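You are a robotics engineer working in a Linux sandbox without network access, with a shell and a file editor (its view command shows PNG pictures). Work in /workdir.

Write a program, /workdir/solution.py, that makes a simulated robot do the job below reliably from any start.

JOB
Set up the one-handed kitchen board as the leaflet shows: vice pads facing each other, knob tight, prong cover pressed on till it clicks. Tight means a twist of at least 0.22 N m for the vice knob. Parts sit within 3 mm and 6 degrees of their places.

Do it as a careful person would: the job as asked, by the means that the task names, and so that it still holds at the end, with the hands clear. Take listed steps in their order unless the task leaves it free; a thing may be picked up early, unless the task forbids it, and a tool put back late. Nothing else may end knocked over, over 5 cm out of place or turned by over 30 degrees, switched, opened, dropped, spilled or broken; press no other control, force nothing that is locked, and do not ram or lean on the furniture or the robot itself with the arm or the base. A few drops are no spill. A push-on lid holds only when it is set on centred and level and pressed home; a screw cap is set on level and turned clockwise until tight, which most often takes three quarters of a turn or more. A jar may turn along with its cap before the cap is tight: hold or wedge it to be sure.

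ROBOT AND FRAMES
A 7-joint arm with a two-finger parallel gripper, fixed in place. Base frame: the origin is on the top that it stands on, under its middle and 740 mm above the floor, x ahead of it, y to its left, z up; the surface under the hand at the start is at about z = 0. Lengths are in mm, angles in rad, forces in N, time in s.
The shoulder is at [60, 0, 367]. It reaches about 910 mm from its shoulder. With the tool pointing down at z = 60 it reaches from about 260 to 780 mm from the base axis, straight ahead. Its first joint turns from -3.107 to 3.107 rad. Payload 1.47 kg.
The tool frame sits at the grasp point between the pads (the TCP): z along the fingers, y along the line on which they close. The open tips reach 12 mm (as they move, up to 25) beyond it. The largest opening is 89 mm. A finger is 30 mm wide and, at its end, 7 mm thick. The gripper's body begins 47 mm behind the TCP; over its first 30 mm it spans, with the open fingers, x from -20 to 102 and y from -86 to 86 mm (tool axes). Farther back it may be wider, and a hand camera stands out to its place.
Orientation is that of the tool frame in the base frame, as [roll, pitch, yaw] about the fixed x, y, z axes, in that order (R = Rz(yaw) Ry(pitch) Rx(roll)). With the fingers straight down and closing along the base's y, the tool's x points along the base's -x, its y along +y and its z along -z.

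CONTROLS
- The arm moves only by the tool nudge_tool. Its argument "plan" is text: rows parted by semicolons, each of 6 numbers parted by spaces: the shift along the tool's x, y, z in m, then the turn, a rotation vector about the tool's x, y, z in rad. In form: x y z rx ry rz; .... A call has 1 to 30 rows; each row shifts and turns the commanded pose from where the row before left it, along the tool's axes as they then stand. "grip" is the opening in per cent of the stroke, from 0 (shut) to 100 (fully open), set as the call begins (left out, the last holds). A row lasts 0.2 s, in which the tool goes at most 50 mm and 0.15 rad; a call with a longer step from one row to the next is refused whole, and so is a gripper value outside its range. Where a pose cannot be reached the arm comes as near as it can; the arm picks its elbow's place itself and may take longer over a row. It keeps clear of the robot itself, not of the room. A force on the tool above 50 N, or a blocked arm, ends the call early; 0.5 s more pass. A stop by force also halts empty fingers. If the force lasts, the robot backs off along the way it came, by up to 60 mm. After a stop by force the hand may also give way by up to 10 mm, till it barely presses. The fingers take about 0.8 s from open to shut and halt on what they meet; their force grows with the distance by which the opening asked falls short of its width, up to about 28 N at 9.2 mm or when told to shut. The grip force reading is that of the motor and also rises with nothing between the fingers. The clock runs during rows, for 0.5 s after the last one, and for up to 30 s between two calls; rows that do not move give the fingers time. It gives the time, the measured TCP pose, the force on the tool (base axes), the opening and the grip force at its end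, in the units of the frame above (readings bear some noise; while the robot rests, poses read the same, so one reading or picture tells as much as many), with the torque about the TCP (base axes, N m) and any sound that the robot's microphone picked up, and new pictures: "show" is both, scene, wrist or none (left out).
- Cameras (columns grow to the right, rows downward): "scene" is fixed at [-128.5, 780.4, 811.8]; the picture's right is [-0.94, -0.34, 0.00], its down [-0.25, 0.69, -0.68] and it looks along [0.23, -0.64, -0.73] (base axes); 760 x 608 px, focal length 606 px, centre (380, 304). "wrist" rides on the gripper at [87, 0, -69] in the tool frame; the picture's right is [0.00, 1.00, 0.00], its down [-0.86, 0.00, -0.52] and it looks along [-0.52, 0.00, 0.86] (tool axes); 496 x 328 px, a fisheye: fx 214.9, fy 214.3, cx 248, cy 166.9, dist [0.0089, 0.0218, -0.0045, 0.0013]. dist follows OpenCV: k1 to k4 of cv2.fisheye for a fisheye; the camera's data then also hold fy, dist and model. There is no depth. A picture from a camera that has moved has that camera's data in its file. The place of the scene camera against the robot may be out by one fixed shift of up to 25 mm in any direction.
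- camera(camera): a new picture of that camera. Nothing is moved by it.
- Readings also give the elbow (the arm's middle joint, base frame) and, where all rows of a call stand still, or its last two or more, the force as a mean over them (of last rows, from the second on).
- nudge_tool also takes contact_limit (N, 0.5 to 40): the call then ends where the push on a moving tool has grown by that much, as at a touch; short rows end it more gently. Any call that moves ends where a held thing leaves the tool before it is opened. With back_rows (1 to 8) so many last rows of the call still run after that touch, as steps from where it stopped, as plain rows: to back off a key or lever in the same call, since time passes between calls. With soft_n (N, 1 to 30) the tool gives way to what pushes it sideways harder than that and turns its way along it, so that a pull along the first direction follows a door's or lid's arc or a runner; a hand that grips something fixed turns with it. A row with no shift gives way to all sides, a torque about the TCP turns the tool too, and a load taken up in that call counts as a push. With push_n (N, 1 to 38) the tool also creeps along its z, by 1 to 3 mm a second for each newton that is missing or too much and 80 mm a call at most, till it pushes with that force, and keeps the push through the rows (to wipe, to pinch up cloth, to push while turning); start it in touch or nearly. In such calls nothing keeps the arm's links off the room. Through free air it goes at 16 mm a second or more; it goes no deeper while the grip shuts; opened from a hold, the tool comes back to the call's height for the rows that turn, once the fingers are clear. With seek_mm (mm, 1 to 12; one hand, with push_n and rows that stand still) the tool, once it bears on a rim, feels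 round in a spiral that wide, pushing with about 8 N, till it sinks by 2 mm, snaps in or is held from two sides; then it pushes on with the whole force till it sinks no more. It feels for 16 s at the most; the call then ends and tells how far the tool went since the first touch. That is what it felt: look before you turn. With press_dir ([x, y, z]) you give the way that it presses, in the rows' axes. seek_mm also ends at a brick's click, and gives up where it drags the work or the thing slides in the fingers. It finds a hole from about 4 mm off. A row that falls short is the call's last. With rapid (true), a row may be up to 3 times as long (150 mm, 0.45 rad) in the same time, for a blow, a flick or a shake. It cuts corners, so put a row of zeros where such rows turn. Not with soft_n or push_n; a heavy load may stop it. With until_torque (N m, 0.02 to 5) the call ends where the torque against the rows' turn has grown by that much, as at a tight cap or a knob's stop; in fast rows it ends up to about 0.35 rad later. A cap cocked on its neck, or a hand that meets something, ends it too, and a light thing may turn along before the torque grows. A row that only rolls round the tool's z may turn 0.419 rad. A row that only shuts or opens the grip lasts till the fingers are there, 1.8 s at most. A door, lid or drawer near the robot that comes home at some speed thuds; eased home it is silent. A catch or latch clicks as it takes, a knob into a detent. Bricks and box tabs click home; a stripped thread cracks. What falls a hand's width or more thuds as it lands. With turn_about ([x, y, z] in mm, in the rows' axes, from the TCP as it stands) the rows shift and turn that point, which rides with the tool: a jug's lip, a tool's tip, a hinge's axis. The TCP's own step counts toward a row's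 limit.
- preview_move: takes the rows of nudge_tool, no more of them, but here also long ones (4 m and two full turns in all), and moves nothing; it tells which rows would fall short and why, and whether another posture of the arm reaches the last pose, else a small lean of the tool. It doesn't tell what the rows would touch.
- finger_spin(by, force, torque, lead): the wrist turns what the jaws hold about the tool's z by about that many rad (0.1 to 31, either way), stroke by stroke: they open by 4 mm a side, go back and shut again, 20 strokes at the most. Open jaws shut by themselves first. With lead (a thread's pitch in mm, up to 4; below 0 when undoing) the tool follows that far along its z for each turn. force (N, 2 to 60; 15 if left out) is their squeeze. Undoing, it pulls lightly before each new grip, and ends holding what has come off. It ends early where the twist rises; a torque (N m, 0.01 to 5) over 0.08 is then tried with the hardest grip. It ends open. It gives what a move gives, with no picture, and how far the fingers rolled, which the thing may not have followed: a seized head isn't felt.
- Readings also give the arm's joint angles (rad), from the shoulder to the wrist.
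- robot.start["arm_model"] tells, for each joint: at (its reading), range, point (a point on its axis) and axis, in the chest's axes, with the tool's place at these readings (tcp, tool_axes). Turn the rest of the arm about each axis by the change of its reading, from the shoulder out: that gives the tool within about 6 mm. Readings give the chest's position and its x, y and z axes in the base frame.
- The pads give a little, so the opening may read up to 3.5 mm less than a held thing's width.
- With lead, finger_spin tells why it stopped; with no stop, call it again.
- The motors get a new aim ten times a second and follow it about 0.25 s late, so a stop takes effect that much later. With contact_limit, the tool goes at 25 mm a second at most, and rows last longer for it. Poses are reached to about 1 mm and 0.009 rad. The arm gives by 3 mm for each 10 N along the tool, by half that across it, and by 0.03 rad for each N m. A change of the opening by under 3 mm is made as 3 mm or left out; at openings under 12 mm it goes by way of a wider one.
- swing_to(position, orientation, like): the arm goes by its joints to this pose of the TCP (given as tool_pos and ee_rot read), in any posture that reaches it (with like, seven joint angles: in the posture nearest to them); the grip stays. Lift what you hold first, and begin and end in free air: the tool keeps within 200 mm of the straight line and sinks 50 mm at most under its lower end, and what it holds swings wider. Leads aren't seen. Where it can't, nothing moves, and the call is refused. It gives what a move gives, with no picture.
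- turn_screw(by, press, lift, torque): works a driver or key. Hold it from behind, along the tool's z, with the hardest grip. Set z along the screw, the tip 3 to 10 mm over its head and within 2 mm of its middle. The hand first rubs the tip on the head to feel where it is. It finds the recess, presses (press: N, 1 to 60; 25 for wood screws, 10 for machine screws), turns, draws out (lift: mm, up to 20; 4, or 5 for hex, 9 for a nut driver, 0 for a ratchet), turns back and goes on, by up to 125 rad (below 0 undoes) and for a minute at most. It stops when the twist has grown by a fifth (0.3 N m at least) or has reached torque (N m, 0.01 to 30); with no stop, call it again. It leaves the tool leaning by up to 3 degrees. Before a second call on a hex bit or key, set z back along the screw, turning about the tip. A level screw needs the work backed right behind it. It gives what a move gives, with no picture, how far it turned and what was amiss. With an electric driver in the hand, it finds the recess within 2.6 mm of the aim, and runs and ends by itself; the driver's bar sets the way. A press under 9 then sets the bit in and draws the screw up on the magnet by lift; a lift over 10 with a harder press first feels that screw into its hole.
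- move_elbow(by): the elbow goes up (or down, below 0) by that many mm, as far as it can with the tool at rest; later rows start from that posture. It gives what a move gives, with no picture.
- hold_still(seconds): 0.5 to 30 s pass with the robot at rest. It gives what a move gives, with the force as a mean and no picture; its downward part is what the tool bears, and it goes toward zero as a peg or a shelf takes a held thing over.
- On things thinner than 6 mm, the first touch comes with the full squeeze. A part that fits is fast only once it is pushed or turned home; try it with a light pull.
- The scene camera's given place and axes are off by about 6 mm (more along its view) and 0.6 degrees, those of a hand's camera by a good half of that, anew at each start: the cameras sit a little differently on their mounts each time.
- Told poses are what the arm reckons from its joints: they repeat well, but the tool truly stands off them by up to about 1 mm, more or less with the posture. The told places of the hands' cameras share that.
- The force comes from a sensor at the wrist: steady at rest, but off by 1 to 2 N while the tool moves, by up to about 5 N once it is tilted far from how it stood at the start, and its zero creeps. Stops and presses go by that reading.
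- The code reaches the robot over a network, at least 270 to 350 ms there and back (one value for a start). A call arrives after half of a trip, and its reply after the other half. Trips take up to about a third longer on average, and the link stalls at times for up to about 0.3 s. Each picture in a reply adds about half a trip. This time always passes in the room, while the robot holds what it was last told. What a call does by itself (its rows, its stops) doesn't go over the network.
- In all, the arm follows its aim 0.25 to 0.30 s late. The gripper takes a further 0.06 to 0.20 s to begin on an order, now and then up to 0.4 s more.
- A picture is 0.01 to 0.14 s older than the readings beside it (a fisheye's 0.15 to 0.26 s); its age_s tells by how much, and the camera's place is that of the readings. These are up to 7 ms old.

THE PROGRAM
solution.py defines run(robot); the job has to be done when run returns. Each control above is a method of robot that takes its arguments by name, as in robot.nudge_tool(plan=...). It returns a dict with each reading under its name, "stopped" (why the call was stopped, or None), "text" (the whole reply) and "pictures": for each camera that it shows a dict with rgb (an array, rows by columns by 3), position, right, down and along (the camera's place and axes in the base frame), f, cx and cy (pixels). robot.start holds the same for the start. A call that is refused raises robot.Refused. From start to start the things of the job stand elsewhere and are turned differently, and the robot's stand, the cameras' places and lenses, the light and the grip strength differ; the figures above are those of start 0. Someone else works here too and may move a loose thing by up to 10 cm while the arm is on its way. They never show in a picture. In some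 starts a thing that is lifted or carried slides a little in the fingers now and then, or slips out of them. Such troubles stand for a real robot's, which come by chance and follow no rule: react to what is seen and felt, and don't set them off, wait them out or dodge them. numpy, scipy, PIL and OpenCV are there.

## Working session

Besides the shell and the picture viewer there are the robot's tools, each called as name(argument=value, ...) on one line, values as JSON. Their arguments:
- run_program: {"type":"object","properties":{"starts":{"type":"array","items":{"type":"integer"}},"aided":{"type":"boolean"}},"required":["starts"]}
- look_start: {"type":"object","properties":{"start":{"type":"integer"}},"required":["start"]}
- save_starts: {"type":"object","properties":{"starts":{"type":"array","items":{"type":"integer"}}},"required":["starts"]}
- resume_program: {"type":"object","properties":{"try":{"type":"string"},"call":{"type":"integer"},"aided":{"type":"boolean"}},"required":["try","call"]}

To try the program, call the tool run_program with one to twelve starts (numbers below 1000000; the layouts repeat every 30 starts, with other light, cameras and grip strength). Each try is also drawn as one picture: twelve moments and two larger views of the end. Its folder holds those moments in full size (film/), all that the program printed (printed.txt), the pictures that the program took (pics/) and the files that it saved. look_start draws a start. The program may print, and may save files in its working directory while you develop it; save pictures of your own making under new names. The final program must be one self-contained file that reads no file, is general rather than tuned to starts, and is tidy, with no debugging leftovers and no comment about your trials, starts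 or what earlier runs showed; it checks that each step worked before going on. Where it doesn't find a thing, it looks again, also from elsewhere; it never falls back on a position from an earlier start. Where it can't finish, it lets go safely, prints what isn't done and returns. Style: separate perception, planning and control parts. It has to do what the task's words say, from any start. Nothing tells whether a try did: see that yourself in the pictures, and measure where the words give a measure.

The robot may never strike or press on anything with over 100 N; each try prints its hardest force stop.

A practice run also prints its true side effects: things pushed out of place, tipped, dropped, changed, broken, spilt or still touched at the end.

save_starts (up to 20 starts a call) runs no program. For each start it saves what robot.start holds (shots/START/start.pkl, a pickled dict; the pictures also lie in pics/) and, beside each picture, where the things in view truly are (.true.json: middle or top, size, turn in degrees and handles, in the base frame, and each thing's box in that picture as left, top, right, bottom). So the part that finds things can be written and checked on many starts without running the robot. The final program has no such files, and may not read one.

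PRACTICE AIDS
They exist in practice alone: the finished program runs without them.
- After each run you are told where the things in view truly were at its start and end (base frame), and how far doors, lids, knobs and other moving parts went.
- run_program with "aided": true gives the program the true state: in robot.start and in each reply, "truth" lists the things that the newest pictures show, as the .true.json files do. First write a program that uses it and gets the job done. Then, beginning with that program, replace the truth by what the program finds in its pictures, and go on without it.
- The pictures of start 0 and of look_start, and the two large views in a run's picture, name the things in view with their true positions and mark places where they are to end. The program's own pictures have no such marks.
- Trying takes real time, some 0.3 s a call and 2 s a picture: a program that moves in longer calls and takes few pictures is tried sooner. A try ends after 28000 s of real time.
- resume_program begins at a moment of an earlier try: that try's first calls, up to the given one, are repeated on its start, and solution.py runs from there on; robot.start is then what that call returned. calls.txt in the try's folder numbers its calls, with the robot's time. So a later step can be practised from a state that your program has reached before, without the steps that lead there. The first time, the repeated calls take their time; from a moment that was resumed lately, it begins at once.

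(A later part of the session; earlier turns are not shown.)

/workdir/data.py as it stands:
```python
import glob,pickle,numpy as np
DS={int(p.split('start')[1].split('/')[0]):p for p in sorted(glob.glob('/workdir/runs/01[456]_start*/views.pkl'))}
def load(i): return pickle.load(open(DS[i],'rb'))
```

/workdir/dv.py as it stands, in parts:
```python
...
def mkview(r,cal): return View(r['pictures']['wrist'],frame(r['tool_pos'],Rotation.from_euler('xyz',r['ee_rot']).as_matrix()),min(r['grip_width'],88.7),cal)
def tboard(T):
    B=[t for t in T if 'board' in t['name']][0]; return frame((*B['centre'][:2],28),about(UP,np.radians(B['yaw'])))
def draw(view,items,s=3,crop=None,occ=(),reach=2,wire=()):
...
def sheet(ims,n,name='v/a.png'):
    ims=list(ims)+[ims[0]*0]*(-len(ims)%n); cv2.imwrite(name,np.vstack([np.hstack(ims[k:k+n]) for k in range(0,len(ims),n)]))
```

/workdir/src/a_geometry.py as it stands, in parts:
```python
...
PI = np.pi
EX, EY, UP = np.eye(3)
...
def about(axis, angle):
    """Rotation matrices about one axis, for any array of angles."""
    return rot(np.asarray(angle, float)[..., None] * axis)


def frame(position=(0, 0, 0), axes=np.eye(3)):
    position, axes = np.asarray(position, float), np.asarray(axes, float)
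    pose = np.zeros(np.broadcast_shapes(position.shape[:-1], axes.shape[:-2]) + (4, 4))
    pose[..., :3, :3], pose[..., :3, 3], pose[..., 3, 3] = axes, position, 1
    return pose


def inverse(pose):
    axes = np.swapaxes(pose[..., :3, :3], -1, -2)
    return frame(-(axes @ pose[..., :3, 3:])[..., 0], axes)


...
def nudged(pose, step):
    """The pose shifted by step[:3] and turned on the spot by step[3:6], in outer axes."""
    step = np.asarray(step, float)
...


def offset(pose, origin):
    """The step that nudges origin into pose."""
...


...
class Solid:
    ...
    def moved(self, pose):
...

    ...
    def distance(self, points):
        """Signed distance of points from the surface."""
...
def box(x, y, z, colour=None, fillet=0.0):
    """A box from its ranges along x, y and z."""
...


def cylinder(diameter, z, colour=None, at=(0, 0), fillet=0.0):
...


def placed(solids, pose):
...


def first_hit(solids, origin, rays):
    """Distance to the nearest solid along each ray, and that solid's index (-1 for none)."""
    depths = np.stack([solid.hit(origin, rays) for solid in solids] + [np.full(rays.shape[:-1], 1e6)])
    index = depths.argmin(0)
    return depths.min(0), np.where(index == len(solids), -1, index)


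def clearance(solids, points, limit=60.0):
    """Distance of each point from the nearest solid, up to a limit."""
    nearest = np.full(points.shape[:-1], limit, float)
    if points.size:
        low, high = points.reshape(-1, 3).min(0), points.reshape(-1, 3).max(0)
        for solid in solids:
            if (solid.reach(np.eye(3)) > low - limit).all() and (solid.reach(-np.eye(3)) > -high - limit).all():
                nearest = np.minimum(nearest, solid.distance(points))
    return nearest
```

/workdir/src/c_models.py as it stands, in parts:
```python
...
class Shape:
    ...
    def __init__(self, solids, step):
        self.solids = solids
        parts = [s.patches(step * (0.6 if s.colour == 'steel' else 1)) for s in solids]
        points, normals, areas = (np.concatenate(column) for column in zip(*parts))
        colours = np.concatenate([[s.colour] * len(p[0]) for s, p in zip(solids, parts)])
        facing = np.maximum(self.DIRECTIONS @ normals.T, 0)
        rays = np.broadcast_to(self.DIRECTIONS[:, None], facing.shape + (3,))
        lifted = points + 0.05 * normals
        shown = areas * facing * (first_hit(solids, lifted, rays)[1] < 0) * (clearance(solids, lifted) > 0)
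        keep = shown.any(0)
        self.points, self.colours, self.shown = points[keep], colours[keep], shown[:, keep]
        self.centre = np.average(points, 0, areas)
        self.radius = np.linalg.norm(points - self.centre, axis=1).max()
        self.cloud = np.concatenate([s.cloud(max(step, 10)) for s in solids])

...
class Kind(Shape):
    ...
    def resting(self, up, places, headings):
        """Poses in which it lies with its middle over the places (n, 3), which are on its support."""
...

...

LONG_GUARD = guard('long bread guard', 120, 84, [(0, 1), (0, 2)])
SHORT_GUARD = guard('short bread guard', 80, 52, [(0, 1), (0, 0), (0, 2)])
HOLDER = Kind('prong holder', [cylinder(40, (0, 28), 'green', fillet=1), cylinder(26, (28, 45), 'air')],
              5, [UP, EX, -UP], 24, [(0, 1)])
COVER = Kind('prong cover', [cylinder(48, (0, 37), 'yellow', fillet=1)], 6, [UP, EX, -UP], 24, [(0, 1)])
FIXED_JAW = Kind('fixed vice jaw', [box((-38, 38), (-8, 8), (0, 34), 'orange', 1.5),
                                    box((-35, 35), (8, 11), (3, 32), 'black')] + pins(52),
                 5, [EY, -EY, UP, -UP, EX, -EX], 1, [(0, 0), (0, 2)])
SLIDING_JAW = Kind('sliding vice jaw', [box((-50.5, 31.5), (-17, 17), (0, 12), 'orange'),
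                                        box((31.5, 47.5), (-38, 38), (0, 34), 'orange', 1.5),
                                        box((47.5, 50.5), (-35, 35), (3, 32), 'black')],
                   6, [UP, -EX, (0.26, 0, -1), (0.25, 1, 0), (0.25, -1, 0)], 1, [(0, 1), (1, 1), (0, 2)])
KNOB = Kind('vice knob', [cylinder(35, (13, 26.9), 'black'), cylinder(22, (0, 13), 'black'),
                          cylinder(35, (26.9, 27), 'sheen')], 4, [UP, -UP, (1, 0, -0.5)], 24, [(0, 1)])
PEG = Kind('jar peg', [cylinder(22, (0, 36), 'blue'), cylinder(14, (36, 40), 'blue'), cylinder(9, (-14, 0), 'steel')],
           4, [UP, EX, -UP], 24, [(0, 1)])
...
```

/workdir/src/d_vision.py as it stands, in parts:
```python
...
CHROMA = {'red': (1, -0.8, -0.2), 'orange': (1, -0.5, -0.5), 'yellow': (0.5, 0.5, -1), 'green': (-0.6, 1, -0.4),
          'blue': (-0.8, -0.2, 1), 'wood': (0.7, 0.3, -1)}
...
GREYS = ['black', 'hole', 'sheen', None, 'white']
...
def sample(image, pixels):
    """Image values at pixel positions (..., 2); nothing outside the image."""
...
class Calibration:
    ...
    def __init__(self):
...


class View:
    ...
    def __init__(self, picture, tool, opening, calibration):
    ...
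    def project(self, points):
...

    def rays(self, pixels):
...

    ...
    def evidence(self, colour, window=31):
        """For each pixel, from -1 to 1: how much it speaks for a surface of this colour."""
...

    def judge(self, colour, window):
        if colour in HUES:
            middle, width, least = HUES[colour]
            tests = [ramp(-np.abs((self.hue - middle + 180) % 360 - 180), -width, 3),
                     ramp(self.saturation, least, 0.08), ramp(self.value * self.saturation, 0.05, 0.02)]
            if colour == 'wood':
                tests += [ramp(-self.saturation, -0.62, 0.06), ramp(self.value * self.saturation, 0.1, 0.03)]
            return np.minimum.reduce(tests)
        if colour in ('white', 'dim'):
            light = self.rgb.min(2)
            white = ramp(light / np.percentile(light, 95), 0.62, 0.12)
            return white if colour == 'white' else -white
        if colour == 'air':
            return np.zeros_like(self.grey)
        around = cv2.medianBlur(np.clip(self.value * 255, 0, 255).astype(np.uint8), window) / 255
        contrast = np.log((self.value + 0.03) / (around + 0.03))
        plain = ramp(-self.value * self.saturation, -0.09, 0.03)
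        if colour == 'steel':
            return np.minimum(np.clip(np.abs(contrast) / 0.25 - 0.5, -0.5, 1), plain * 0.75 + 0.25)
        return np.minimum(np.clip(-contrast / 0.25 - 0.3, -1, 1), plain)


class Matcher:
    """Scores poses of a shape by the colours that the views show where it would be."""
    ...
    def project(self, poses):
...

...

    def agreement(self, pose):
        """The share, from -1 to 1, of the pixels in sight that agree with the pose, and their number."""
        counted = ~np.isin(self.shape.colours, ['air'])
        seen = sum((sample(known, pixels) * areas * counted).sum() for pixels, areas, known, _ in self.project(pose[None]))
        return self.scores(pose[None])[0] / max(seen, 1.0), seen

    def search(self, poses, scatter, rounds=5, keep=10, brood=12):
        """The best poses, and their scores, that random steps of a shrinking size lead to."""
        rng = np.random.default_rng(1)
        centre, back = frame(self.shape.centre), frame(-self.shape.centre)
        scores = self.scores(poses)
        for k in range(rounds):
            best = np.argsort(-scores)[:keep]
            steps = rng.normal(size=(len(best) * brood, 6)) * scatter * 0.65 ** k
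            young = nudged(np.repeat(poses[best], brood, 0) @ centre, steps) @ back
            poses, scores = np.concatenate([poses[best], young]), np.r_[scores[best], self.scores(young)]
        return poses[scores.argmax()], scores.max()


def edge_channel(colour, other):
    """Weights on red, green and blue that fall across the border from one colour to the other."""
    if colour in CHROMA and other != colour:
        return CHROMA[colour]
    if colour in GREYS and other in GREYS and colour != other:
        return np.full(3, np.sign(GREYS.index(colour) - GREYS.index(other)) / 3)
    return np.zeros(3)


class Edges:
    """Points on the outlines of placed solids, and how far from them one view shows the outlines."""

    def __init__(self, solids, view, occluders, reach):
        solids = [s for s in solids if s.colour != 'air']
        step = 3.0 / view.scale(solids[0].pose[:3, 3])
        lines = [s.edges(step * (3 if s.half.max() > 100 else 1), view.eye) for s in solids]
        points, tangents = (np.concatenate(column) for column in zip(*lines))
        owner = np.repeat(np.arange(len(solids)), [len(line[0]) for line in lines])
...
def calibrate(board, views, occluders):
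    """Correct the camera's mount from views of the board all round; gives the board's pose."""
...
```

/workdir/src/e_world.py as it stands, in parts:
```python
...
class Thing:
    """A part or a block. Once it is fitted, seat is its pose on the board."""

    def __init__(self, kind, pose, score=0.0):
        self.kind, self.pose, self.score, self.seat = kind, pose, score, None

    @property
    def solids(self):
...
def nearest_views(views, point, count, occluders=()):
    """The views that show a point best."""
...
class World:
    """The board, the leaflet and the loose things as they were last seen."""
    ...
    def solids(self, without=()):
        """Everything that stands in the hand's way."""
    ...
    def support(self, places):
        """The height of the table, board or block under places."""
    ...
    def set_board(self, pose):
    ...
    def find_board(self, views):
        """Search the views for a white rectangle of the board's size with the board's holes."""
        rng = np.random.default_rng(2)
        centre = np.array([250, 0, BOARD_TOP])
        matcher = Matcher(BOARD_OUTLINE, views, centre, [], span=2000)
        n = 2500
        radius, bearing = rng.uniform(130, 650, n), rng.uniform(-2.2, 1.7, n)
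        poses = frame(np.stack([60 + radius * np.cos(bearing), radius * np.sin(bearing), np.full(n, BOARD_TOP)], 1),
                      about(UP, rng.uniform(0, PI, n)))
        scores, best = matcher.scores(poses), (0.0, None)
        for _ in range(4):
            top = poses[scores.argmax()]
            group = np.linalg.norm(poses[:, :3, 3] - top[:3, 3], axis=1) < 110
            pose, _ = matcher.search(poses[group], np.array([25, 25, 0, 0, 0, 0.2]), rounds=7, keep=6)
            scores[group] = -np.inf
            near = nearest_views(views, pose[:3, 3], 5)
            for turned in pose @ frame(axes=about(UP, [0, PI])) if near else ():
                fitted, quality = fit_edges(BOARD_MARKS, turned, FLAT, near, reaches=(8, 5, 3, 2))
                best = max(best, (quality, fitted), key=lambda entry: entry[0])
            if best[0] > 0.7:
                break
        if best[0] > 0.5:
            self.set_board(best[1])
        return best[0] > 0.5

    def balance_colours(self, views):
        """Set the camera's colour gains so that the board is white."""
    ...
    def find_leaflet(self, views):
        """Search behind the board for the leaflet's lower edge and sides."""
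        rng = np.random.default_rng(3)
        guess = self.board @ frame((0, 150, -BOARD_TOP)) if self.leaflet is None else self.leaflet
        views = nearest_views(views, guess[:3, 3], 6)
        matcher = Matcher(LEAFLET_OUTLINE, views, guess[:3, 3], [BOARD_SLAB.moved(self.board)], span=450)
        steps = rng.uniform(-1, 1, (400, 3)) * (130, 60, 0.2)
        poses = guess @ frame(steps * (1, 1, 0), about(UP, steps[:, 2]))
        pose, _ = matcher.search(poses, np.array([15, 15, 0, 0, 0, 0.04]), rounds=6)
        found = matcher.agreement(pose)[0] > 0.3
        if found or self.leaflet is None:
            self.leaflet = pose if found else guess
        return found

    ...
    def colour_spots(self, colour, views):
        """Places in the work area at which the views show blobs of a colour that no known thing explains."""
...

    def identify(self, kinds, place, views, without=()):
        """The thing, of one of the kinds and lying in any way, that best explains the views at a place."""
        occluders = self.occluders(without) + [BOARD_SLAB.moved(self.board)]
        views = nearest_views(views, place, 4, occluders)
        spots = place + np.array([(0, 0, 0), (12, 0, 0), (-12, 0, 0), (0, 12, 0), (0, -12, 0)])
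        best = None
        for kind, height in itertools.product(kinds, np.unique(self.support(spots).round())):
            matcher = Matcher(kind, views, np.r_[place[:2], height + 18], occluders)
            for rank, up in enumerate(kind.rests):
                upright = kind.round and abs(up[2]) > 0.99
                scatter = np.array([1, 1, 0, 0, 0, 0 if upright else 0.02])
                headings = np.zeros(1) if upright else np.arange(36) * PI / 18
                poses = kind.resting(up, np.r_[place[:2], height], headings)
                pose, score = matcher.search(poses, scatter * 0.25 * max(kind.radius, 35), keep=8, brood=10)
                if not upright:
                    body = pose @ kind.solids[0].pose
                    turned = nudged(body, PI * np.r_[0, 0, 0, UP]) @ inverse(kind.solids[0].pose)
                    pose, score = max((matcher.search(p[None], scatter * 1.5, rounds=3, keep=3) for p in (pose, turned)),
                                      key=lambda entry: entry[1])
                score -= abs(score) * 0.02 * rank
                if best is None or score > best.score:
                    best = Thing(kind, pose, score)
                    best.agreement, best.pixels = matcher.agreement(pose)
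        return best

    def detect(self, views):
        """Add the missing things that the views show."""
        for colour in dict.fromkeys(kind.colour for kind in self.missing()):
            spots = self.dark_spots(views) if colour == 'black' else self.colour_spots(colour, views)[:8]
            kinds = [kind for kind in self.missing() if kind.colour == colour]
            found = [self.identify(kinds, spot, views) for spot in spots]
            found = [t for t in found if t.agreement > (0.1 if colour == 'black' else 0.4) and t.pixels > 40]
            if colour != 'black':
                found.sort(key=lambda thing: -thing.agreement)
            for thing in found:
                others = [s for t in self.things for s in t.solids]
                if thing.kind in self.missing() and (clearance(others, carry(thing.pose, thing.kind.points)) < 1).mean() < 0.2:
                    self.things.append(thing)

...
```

View /workdir/v/a.png

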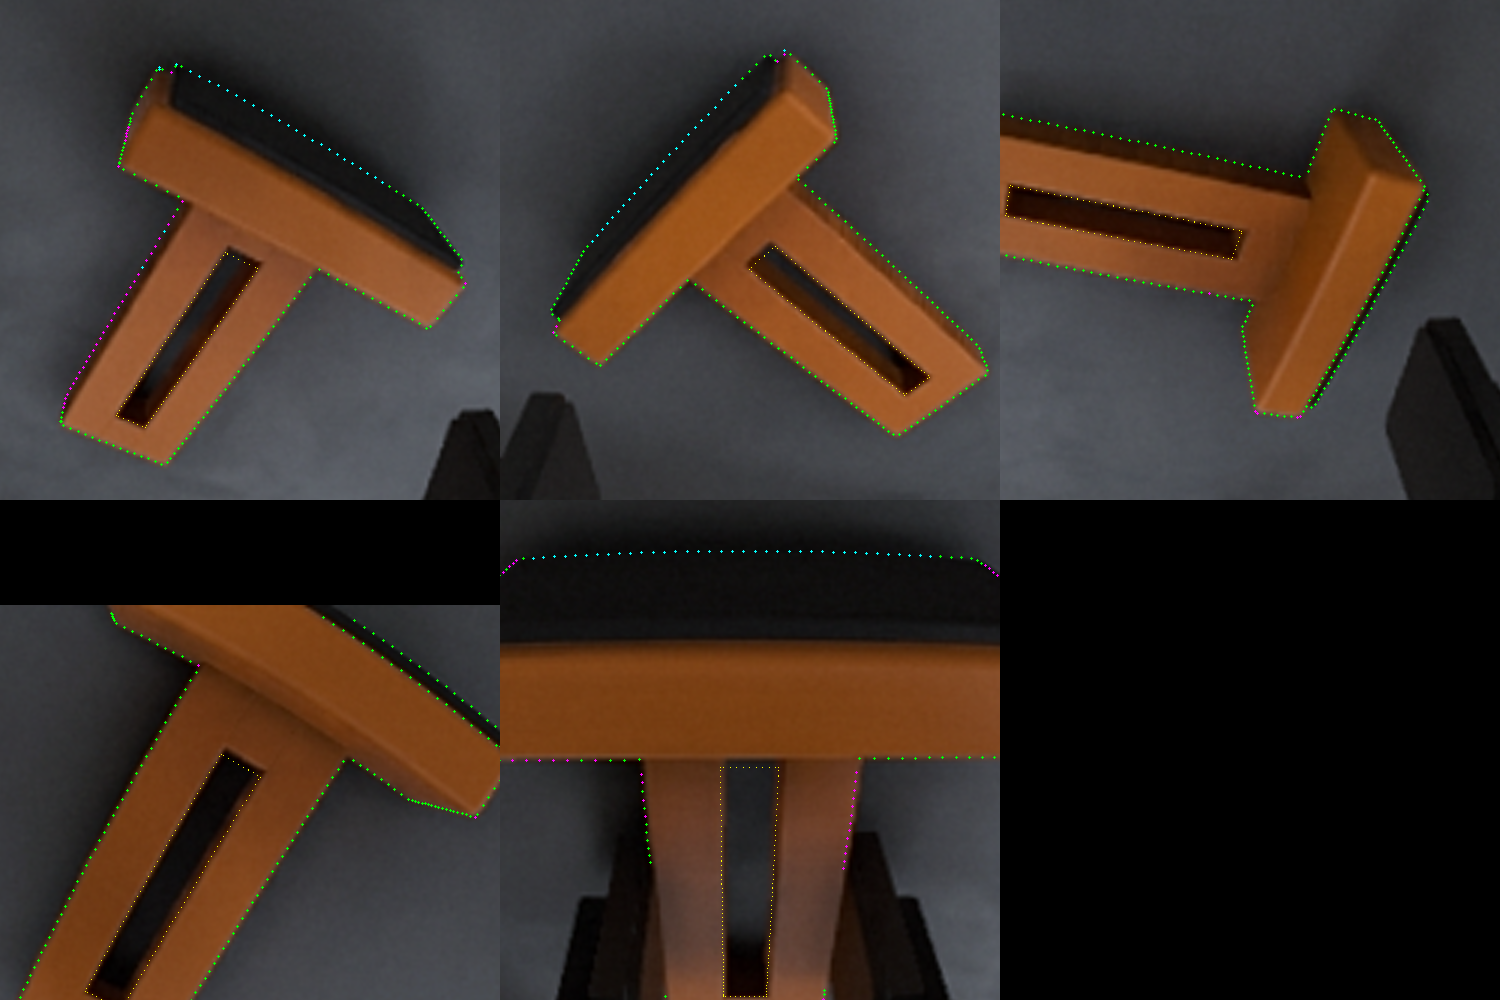

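```bash
cd /workdir && python - <<'E'
import re
p='src/c_models.py'; s=open(p).read()
s=s.replace("""        lifted = points + 0.05 * normals
        shown = areas * facing * (first_hit(solids, lifted, rays)[1] < 0) * (clearance(solids, lifted) > 0)
        keep = shown.any(0)
""","""        lifted, opaque = points + 0.05 * normals, [s for s in solids if s.colour != 'air']
        shown = areas * facing * (first_hit(opaque, lifted, rays)[1] < 0) * (clearance(opaque, lifted) > 0)
        keep = shown.any(0) & (colours != 'air')
""")
s=s.replace("self.centre = np.average(points, 0, areas)","self.centre = np.average(points, 0, areas * (colours != 'air'))")
s=s.replace("cylinder(40, (0, 28), 'green', fillet=1), cylinder(26, (28, 45), 'air')","cylinder(40, (0, 27), 'green', fillet=1), cylinder(26, (27, 45), 'air')")
s=s.replace("cylinder(48, (0, 37), 'yellow', fillet=1)","cylinder(47.6, (0, 36.7), 'yellow', fillet=0.7)")
s=s.replace("""box((-50.5, 31.5), (-17, 17), (0, 12), 'orange'),
                                        box((31.5, 47.5), (-38, 38), (0, 34), 'orange', 1.5),
                                        box((47.5, 50.5), (-35, 35), (3, 32), 'black')],""","""box((-50.3, 33.7), (-17, 17), (0, 12), 'orange', 0.5),
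                                        box((33.7, 47.5), (-38, 38), (0, 34), 'orange', 1.5),
                                        box((47.5, 50.5), (-35, 35), (3, 32), 'black'),
                                        box((-39, 19), (-4.5, 4.5), (-0.02, 12.02), 'hole')],""")
s=s.replace("""cylinder(35, (13, 26.9), 'black'), cylinder(22, (0, 13), 'black'),
                          cylinder(35, (26.9, 27), 'sheen')""","""cylinder(35.3, (13, 26.9), 'black'), cylinder(23.6, (0, 13), 'black'),
                          cylinder(35.3, (26.9, 27), 'sheen')""")
s=s.replace("cylinder(14, (36, 40), 'blue')","cylinder(16, (36, 40), 'blue')")
open(p,'w').write(s)
E
cat > t5.py <<'E'
from dv import *
ims=[]
names={'prong holder':'green','prong cover':'yellow','fixed vice jaw':'orange','sliding vice jaw':'orange','jar peg':'blue','long bread guard':'red'}
for i in (0,2,9,13,21):
    V,T=load(i); w=World(); sv=[mkview(r,w.calibration) for r in V if r['tag']=='survey']; bv=[mkview(r,w.calibration) for r in V if r['tag']=='board']
    w.board=tboard(T); w.balance_colours(sv+bv)
    for n,c in names.items():
        t=[t for t in T if t['name']==n][0]; p=np.array(t['centre']); v=nearest_views(sv+bv,p,1)[0]
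        a=draw(v,[],4,(p,75)); rgb=v.rgb; v.rgb=np.repeat(v.evidence(c)[...,None]*.5+.5,3,2); b=draw(v,[],4,(p,75)); v.rgb=rgb
        ims+=[np.clip(a*1.5,0,255).astype(np.uint8),b]
sheet(ims,12)
E
python t5.py
```

```text
(no output)
```

View /workdir/v/a.png

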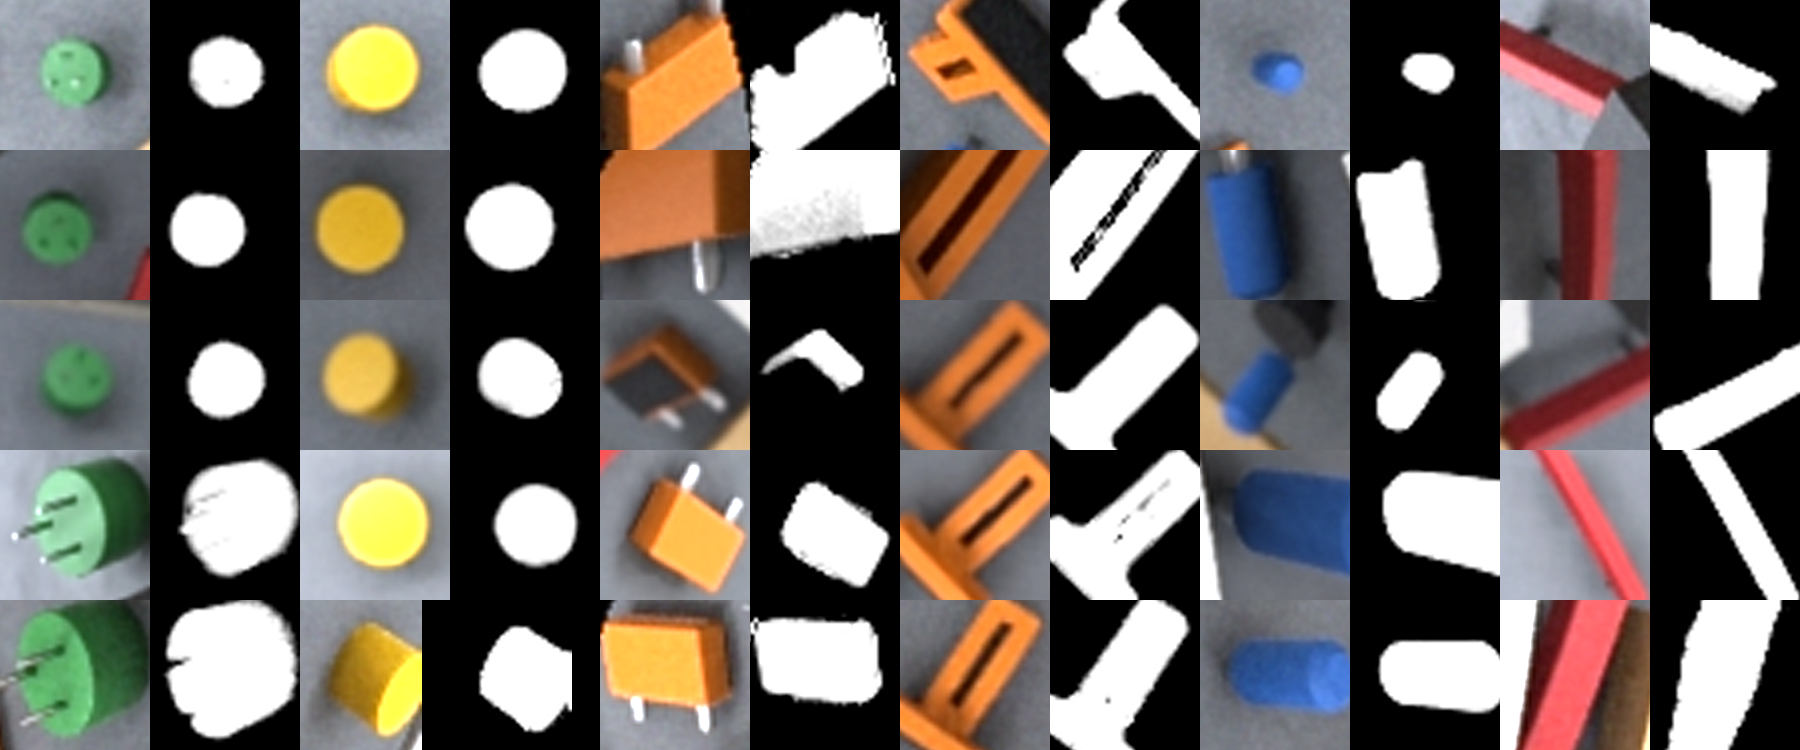

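```bash
cd /workdir && python - <<'E'
p='src/a_geometry.py'; s=open(p).read()
i=s.index("def first_hit(")
s=s[:i]+'''def first_hit(solids, origin, rays):
    """Distance to the nearest solid along each ray, and that solid's index (-1 for none)."""
    depth, index = np.full(rays.shape[:-1], 1e6), np.full(rays.shape[:-1], -1)
    for k, solid in enumerate(solids):
        line = solid.pose[:3, 3] - origin
        along = (rays * line).sum(-1)
        if ((line ** 2).sum(-1) - np.maximum(along, 0) ** 2 < solid.half @ solid.half).any():
            hit = solid.hit(origin, rays)
            depth, index = np.minimum(depth, hit), np.where(hit < depth, k, index)
    return depth, index


def clearance(solids, points, limit=60.0):
    """Distance of each point from the nearest solid, up to a limit."""
    flat = points.reshape(-1, 3)
    nearest, columns = np.full(len(flat), float(limit)), flat.T.copy()
    least, most = columns.min(1, initial=np.inf), columns.max(1, initial=-np.inf)
    for solid in solids:
        extent = np.abs(solid.pose[:3, :3]) @ solid.half + limit
        low, high = solid.pose[:3, 3] - extent, solid.pose[:3, 3] + extent
        if (high > least).all() and (low < most).all():
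            near = np.nonzero(((columns > low[:, None]) & (columns < high[:, None])).all(0))[0]
            nearest[near] = np.minimum(nearest[near], solid.distance(flat[near]))
    return nearest.reshape(points.shape[:-1])


'''
open(p,'w').write(s)

p='src/d_vision.py'; s=open(p).read()
i=s.index("    def agreement(self, pose):"); j=s.index("class Edges:")
s=s[:i]+'''    def agreement(self, pose):
        """The share, from -1 to 1, of the pixels in sight that agree with the pose, and their number."""
        seen = sum((sample(known, pixels) * areas).sum() for pixels, areas, known, _ in self.project(pose[None]))
        return self.scores(pose[None])[0] / max(seen, 1.0), seen

    def search(self, poses, scatter, rounds=5, keep=8, brood=10):
        """For each group of poses (g, n, 4, 4), the best pose and its score after random steps of a shrinking size."""
        rng, groups = np.random.default_rng(1), np.arange(len(poses))
        centre, back = frame(self.shape.centre), frame(-self.shape.centre)
        scores = self.scores(poses.reshape(-1, 4, 4)).reshape(len(poses), -1)
        for k in range(rounds):
            best = groups[:, None], np.argsort(-scores, 1)[:, :keep]
            parents = np.repeat(poses[best], brood, 1)
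            young = nudged(parents @ centre, rng.normal(size=parents.shape[:2] + (6,)) * scatter * 0.65 ** k) @ back
            poses = np.concatenate([poses[best], young], 1)
            scores = np.concatenate([scores[best], self.scores(young.reshape(-1, 4, 4)).reshape(len(poses), -1)], 1)
        return poses[groups, scores.argmax(1)], scores.max(1)


def edge_channel(colour, other):
    """Weights on red, green and blue that fall across the border from one colour to the other."""
    if colour in CHROMA and other != colour:
        return CHROMA[colour]
    if colour == 'hole' and other in CHROMA:
        return -np.array(CHROMA[other])
    if colour in GREYS and other in GREYS and colour != other:
        return np.full(3, np.sign(GREYS.index(colour) - GREYS.index(other)) / 3)
    return np.zeros(3)


'''+s[j:]
s=s.replace("""        if colour == 'air':
            return np.zeros_like(self.grey)
""","""        if colour == 'hole':
            return np.full_like(self.grey, 0.5)
""")
open(p,'w').write(s)

p='src/e_world.py'; s=open(p).read()
s=s.replace("pose, _ = matcher.search(poses[group], np.array([25, 25, 0, 0, 0, 0.2]), rounds=7, keep=6)","pose = matcher.search(poses[None, group], np.array([25, 25, 0, 0, 0, 0.2]), rounds=7)[0][0]")
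s=s.replace("pose, _ = matcher.search(poses, np.array([15, 15, 0, 0, 0, 0.04]), rounds=6)","pose = matcher.search(poses[None], np.array([15, 15, 0, 0, 0, 0.04]), rounds=6)[0][0]")
i=s.index("    def identify("); j=s.index("    def detect(")
s=s[:i]+'''    def identify(self, kinds, place, views, without=()):
        """The thing, of one of the kinds and lying in any way, that best explains the views at a place."""
        occluders = self.occluders(without) + [BOARD_SLAB.moved(self.board)]
        views = nearest_views(views, place, 4, occluders)
        cross = np.array([(0, 0, 0), (1, 0, 0), (-1, 0, 0), (0, 1, 0), (0, -1, 0)])
        guesses = []
        for kind in kinds:
            size = 0.3 * max(kind.radius, 30)
            for height in np.unique(self.support(place + 12 * cross).round()) if kind.grips else [0.0]:
                matcher = Matcher(kind, views, np.r_[place[:2], height + 18], occluders)
                for rank, up in enumerate(kind.rests):
                    turning = not (kind.round and abs(up[2]) > 0.99)
                    headings = (np.arange(24) * PI / 12).reshape(4, 6, 1) if turning else np.zeros((1, 1, 1))
                    poses = kind.resting(up, np.r_[place[:2], height] + size * cross, headings)
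                    scatter = np.array([0.7 * size, 0.7 * size, 0, 0, 0, 0.15 * turning])
                    found = matcher.search(poses.reshape(len(headings), -1, 4, 4), scatter, rounds=4, keep=2)
                    guesses += [(score * 0.98 ** rank, rank, matcher, pose, scatter) for pose, score in zip(*found)]
        things = []
        for _, rank, matcher, pose, scatter in sorted(guesses, key=lambda guess: -guess[0])[:5]:
            kind = matcher.shape
            body = kind.solids[0].pose
            twins = [pose] + [nudged(pose @ body, np.r_[0, 0, 0, PI * UP]) @ inverse(body)] * bool(scatter[5])
            for pose, score in zip(*matcher.search(np.array(twins)[:, None], scatter * 0.35, keep=2)):
                things.append(Thing(kind, pose, score - abs(score) * 0.02 * rank, *matcher.agreement(pose)))
        return max(things, key=lambda thing: thing.score)

'''+s[j:]
s=s.replace("""    def __init__(self, kind, pose, score=0.0):
        self.kind, self.pose, self.score, self.seat = kind, pose, score, None
""","""    def __init__(self, kind, pose, score=0.0, agreement=0.0, pixels=0.0):
        self.kind, self.pose, self.seat = kind, pose, None
        self.score, self.agreement, self.pixels = score, agreement, pixels
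""")
open(p,'w').write(s)
E
(python t2.py 0 2 3 4 5 6 9 10 12 > /tmp/a.txt 2>&1 & python t2.py 13 16 17 18 19 20 21 22 29 > /tmp/b.txt 2>&1; wait; cat /tmp/a.txt /tmp/b.txt)
```

```text
0 B [-0.5 -0. ] L True [-7. 96.] 0 t 4.5 9.2 missing [] ['vice knob [-262.  289.    8.] up[ 0.9  0.  -0.4] a0.96']
2 B [-0.8  0.7] L True [-2. 87.] -1 t 3.2 8.5 missing ['fixed vice jaw'] ['long bread guard [-4.  4. -4.] up[0. 0. 1.] a0.86']
3 B [ 0.1 -0. ] L True [ -0. 100.] 0 t 2.4 9.2 missing [] []
4 B [-0.1 -0.2] L True [ 1. 90.] 0 t 2.4 8.2 missing ['fixed vice jaw'] ['sliding vice jaw [-6.  7. -9.] up[ 0.3  0.  -1. ] a0.78']
5 B [-0.   0.3] L True [  3. 103.] 0 t 2.3 9.1 missing [] ['vice knob [ 1. -1. -0.] up[ 0.  0. -1.] a0.94']
6 B [-0.  -0.2] L True [ 4. 97.] 0 t 2.3 7.8 missing [] []
9 B [-0.1 -0. ] L True [ -3. 102.] -1 t 5.3 10.5 missing ['fixed vice jaw'] []
10 B [-0.2 -0. ] L True [ 1. 98.] 0 t 3.9 9.7 missing [] ['vice knob [ 2. -0. -0.] up[ 0.  0. -1.] a0.97']
12 B [0.4 0.5] L True [-5. 97.] 1 t 3.7 10.5 missing [] ['fixed vice jaw [-14.   1.  -0.] up[ 0. -1.  0.] a0.67']
13 B [ 0.  -0.1] L True [-6. 96.] 0 t 2.7 7.8 missing [] ['fixed vice jaw [12. -9. -0.] up[ 0. -1.  0.] a0.72', 'vice knob [-174.  462.    8.] up[ 0.9  0.  -0.4] a0.61']
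16 B [ 0.1 -0.2] L True [ 3. 99.] -1 t 3.3 10.7 missing [] ['parts block [-2. -7.  0.] up[0. 0. 1.] a0.75', 'long bread guard [-2.  6. -4.] up[0. 0. 1.] a0.82', 'prong holder [-8. -1. -3.] up[1. 0. 0.] a0.85', 'vice knob [-10. 413.   8.] up[ 0.9  0.  -0.4] a0.75']
17 B [-0.4  0.1] L True [-4. 95.] 0 t 2.5 8.1 missing [] ['vice knob [ 6. 11.  8.] up[ 0.9  0.  -0.4] a0.92']
18 B [-0.4 -0.4] L True [-2. 96.] 1 t 2.6 8.3 missing [] ['vice knob [19.  7.  8.] up[ 0.9  0.  -0.4] a0.79']
19 B [-0.6 -0.9] L True [-0. 93.] 1 t 4.0 8.8 missing [] ['prong holder [-2. -9. -3.] up[1. 0. 0.] a0.72']
20 B [-0.2  0.1] L True [ 5. 93.] -1 t 3.8 9.3 missing [] ['parts block [-0. 12.  0.] up[0. 0. 1.] a0.85', 'short bread guard [11. -6.  0.] up[0. 1. 0.] a0.83', 'vice knob [ 3.  7. -0.] up[0. 0. 1.] a0.91']
21 B [-0.2 -0.5] L True [ 3. 97.] -1 t 3.3 10.1 missing [] []
22 B [-0.1 -0.1] L True [ 0. 96.] 0 t 3.8 9.0 missing [] ['parts block [-1. 13.  0.] up[0. 0. 1.] a0.83']
29 B [0.3 0.1] L True [-6. 93.] 0 t 4.5 10.1 missing [] []
```

```bash
cd /workdir && cat > t5.py <<'E'
from dv import *
ims=[]
for i,n,kinds in ((2,'fixed vice jaw',[FIXED_JAW]),(4,'fixed vice jaw',[FIXED_JAW]),(9,'fixed vice jaw',[FIXED_JAW]),(16,'prong holder',[HOLDER]),(19,'prong holder',[HOLDER]),(4,'sliding vice jaw',[SLIDING_JAW]),(20,'short bread guard',[SHORT_GUARD])):
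    V,T=load(i); w=World(); sv=[mkview(r,w.calibration) for r in V if r['tag']=='survey']; bv=[mkview(r,w.calibration) for r in V if r['tag']=='board']
    w.board=tboard(T); w.balance_colours(sv+bv); w.find_leaflet(sv); B,q=calibrate(w.board,bv+nearest_views(sv,w.board[:3,3],4),[]); w.set_board(B)
    t=[t for t in T if t['name']==n][0]; p=np.array(t['centre']); vs=nearest_views(sv+bv,p,4,w.occluders()+[BOARD_SLAB.moved(w.board)])
    print(i,p,[s.round() for s in w.colour_spots(kinds[0].colour,sv+bv)])
    th=w.identify(kinds,p,sv+bv); print('  ',th.middle,th.pose[2,:3],th.score,th.agreement,th.pixels)
    for v in vs:
        a=draw(v,[],3,(p,110),wire=th.solids); rgb=v.rgb; v.rgb=np.repeat(v.evidence(kinds[0].colour)[...,None]*.5+.5,3,2); 
        if 'fixed' in n: v.rgb[...,2]=v.evidence('black',81)*.5+.5
        b=draw(v,[],3,(p,110)); v.rgb=rgb
        ims+=[np.clip(a*1.5,0,255).astype(np.uint8),b]
sheet(ims,8)
E
python t5.py
```

```text
2 [ 101. -168.   10.] [array([ 300., -547.,   20.]), array([ 113., -165.,   20.])]
   [ 102.765 -162.109    7.866] [ 0. -1.  0.] 2773.8691359021163 0.810433368050983 3492.5495687711364
4 [432. -75.  10.] [array([422., -81.,  20.]), array([ 475., -430.,   20.])]
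   [427.    -75.342   7.866] [ 0. -1.  0.] 4989.9408874689625 0.9139098524867367 5571.420859431594
9 [321. 439.  10.] [array([ 376., -232.,   20.]), array([334., 399.,  20.]), array([308., 439.,  20.]), array([ 331., -222.,   20.])]
   [324.337 441.882  11.134] [0. 1. 0.] 515.6644832529176 0.2787422504689591 1849.968859709491
16 [231. 530.  23.] [array([232., 528.,  20.])]
   [231.549 529.668  20.   ] [1. 0. 0.] 769.8972509734608 0.8503182041344259 923.9005303532715
19 [105. 266.  23.] [array([109., 264.,  20.])]
   [108.877 263.269  20.   ] [1. 0. 0.] 1754.9391440285633 0.7230047509954134 2476.822214702065
4 [ 483. -439.   17.] [array([422., -81.,  20.]), array([ 475., -430.,   20.])]
   [ 465.749 -421.027   17.685] [ 0.252  0.    -0.968] 2927.895836659339 0.7856032693960053 3882.228620134168
20 [362. 397.   6.] [array([363., 379.,  20.]), array([438., 174.,  20.]), array([436., 212.,  20.]), array([438., 128.,  20.])]
   [369.15  393.379   6.   ] [0. 1. 0.] 1305.9439124754538 0.781979892859163 1704.1305553064776
```

View /workdir/v/a.png

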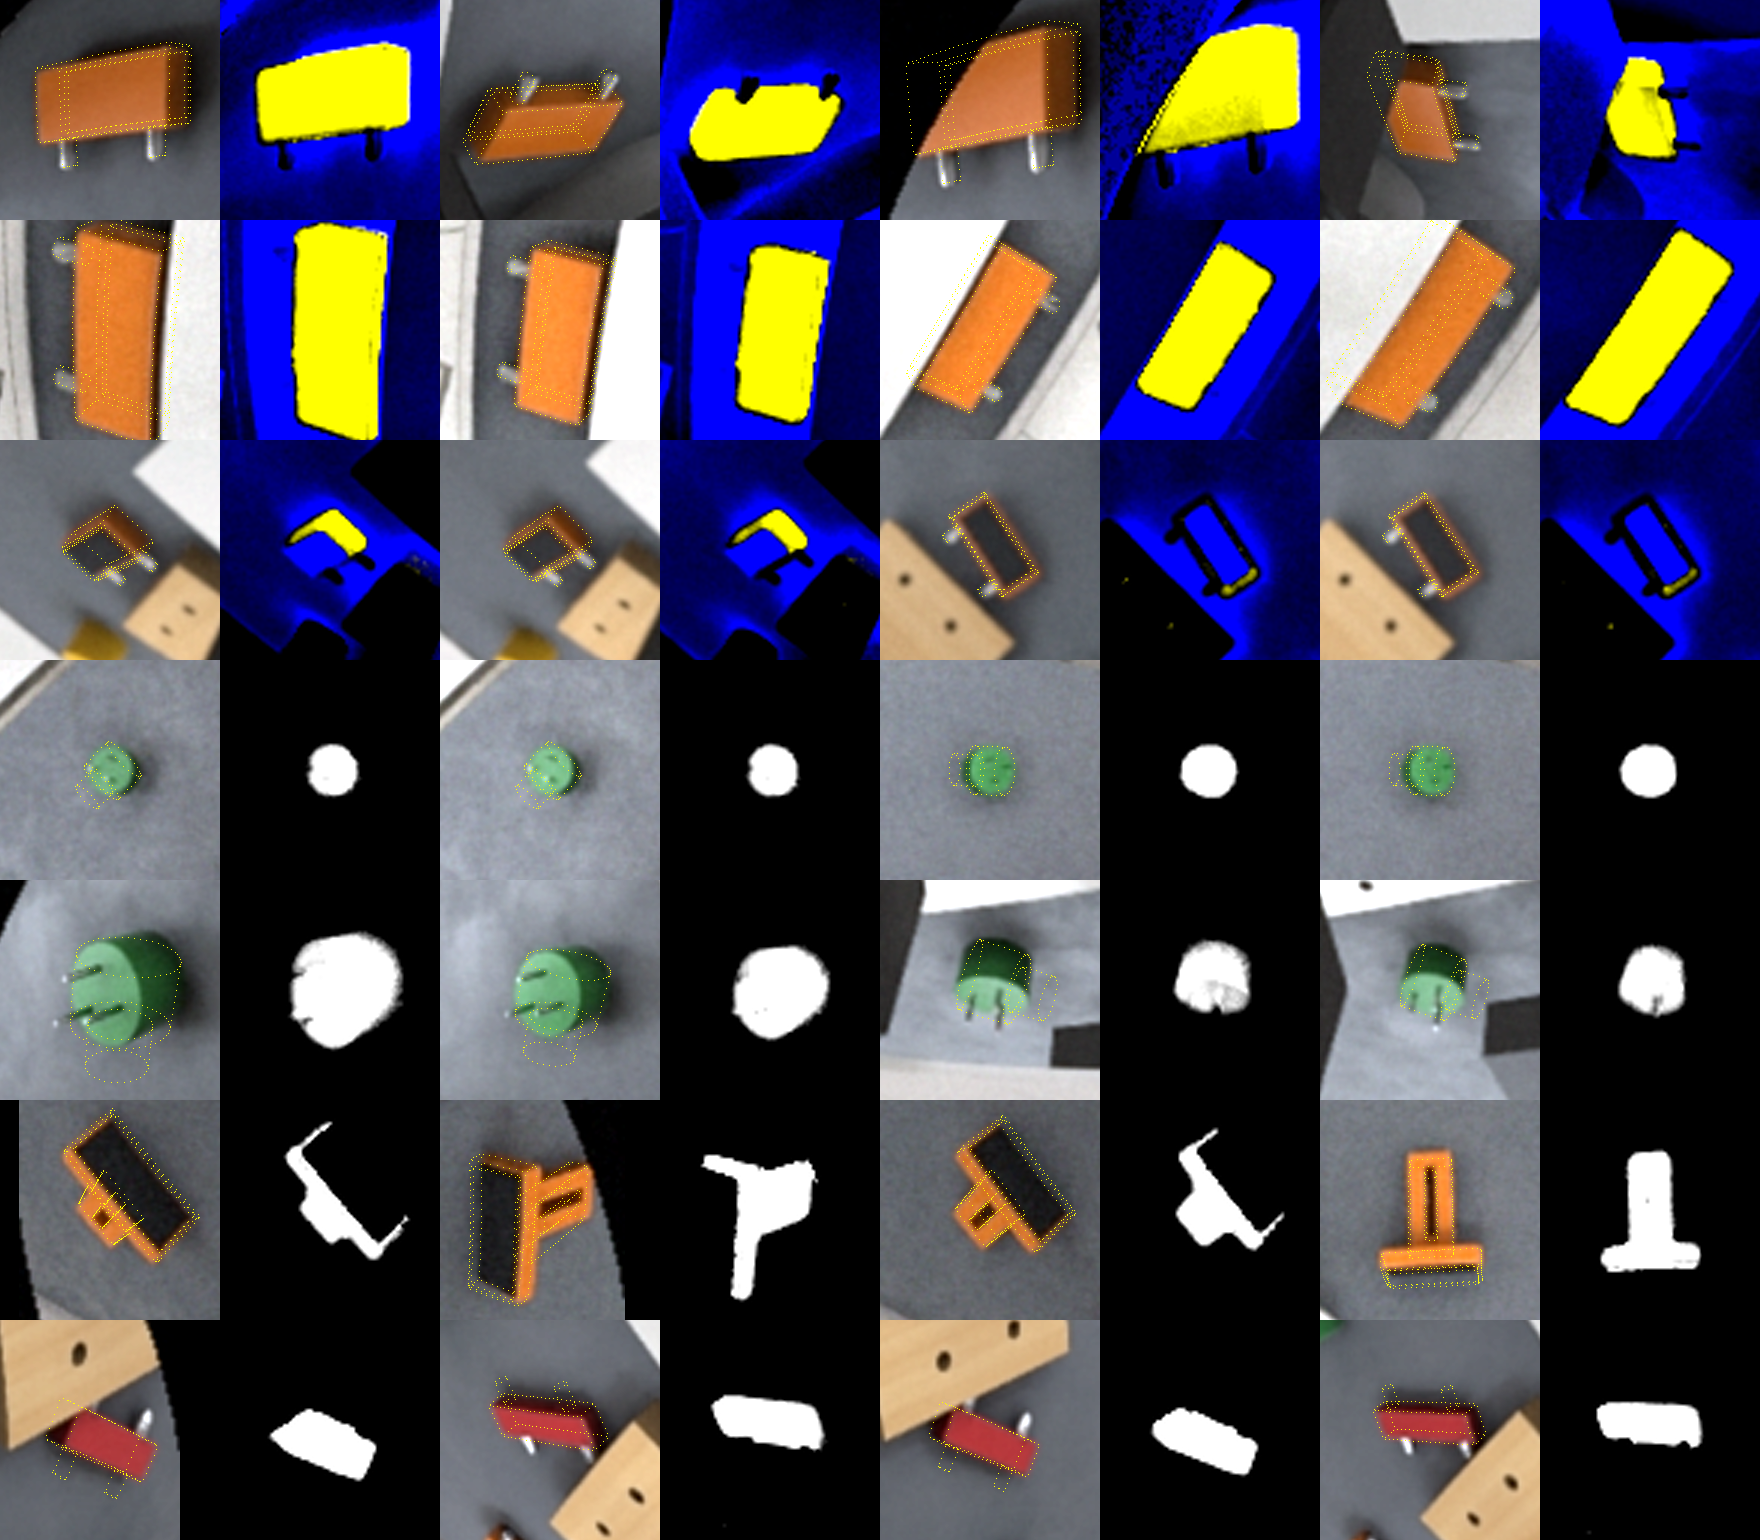

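```bash
cd /workdir && cat > t6.py <<'E'
from dv import *
for i,n,kinds in ((2,'fixed vice jaw',[FIXED_JAW,SLIDING_JAW]),(4,'fixed vice jaw',[FIXED_JAW,SLIDING_JAW]),(16,'prong holder',[HOLDER]),(19,'prong holder',[HOLDER]),(4,'sliding vice jaw',[SLIDING_JAW])):
    V,T=load(i); w=World(); sv=[mkview(r,w.calibration) for r in V if r['tag']=='survey']; bv=[mkview(r,w.calibration) for r in V if r['tag']=='board']
    w.board=tboard(T); w.balance_colours(sv+bv); w.find_leaflet(sv); B,q=calibrate(w.board,bv+nearest_views(sv,w.board[:3,3],4),[]); w.set_board(B)
    t=[t for t in T if t['name']==n][0]; p=np.array(t['centre']); occ=w.occluders()+[BOARD_SLAB.moved(w.board)]; vs=nearest_views(sv+bv,p,4,occ)
    for k in kinds:
        th=w.identify([k],p,sv+bv); print(i,k.name,th.middle,th.pose[2,:3],th.score,th.agreement,th.pixels)
    if t['tilt']==0:
        m=Matcher(kinds[0],vs,np.r_[p[:2],18],occ); P=frame((*p[:2],0),about(UP,np.radians(t['yaw']))); print('   truth',m.agreement(P))
print(len(HOLDER.points),HOLDER.shown.sum(1)[[0,150,299]], 400*PI,40*27)
E
python t6.py
```

```text
2 fixed vice jaw [ 102.765 -162.109    7.866] [ 0. -1.  0.] 2773.8691359021163 0.810433368050983 3492.5495687711364
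2 sliding vice jaw [ 132.38  -158.689   11.995] [0. 0. 1.] 3413.7286620282657 0.6014994837911213 5675.364242230553
4 fixed vice jaw [427.    -75.342   7.866] [ 0. -1.  0.] 4989.9408874689625 0.9139098524867367 5571.420859431594
4 sliding vice jaw [ 416.618 -101.42    17.685] [ 0.252  0.    -0.968] 5401.304876358931 0.5580925587011064 10081.408824553937
16 prong holder [231.549 529.668  20.   ] [1. 0. 0.] 769.8972509734608 0.8503182041344259 923.9005303532715
   truth (np.float64(0.758421179130542), np.float64(996.9216407177765))
19 prong holder [108.877 263.269  20.   ] [1. 0. 0.] 1754.9391440285633 0.7230047509954134 2476.822214702065
   truth (np.float64(0.6069946908632521), np.float64(2662.1436465559796))
4 sliding vice jaw [ 465.749 -421.027   17.685] [ 0.252  0.    -0.968] 2927.895836659339 0.7856032693960053 3882.228620134168
   truth (np.float64(0.7884679408274854), np.float64(3352.9655816705704))
260 [1383.346 1086.074 1383.966] 1256.6370614359173 1080
```

```bash
cd /workdir && cat > t6.py <<'E'
from dv import *
ims=[]
for i,n,kinds in ((16,'prong holder',[HOLDER]),(19,'prong holder',[HOLDER]),(4,'sliding vice jaw',[SLIDING_JAW])):
    V,T=load(i); w=World(); sv=[mkview(r,w.calibration) for r in V if r['tag']=='survey']; bv=[mkview(r,w.calibration) for r in V if r['tag']=='board']
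    w.board=tboard(T); w.balance_colours(sv+bv); w.find_leaflet(sv); B,q=calibrate(w.board,bv+nearest_views(sv,w.board[:3,3],4),[]); w.set_board(B); print(q,offset(w.calibration.mount,np.eye(4)))
    t=[t for t in T if t['name']==n][0]; p=np.array(t['centre']); occ=w.occluders()+[BOARD_SLAB.moved(w.board)]; vs=nearest_views(sv+bv,p,4,occ)
    P=frame((*p[:2],0),about(UP,np.radians(t['yaw'])))
    for v in vs: 
        m=Matcher(kinds[0],[v],np.r_[p[:2],18],occ); print(m.agreement(P))
        ims.append(draw(v,[],6,(p,200),wire=placed(kinds[0].solids,P)))
sheet(ims,4)
E
python t6.py
```

```text
0.9657591999158845 [ 0.014 -3.468 -1.018 -0.001  0.004 -0.005]
(np.float64(0.6313765907385112), np.float64(255.34239892544826))
(np.float64(0.6592894694971846), np.float64(255.34109083955067))
(np.float64(0.8740058659199803), np.float64(243.12071514705568))
(np.float64(0.880383789646418), np.float64(243.1174358057219))
0.9887314874436575 [ 0.113  1.319 -8.635 -0.    -0.002  0.005]
(np.float64(0.6378987919486767), np.float64(965.4810157981608))
(np.float64(0.6934530662971768), np.float64(690.9519309549327))
(np.float64(0.46876155600317604), np.float64(537.9102478309484))
(np.float64(0.5744618353125647), np.float64(467.8004519719379))
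0.9906890130353817 [ 1.318  2.917  3.053 -0.005  0.003 -0.   ]
(np.float64(0.784937100893098), np.float64(797.6005427199074))
(np.float64(0.8099648543186682), np.float64(877.0860186938144))
(np.float64(0.778470968719352), np.float64(836.3805401794957))
(np.float64(0.7793490628748887), np.float64(841.8984800773528))
```

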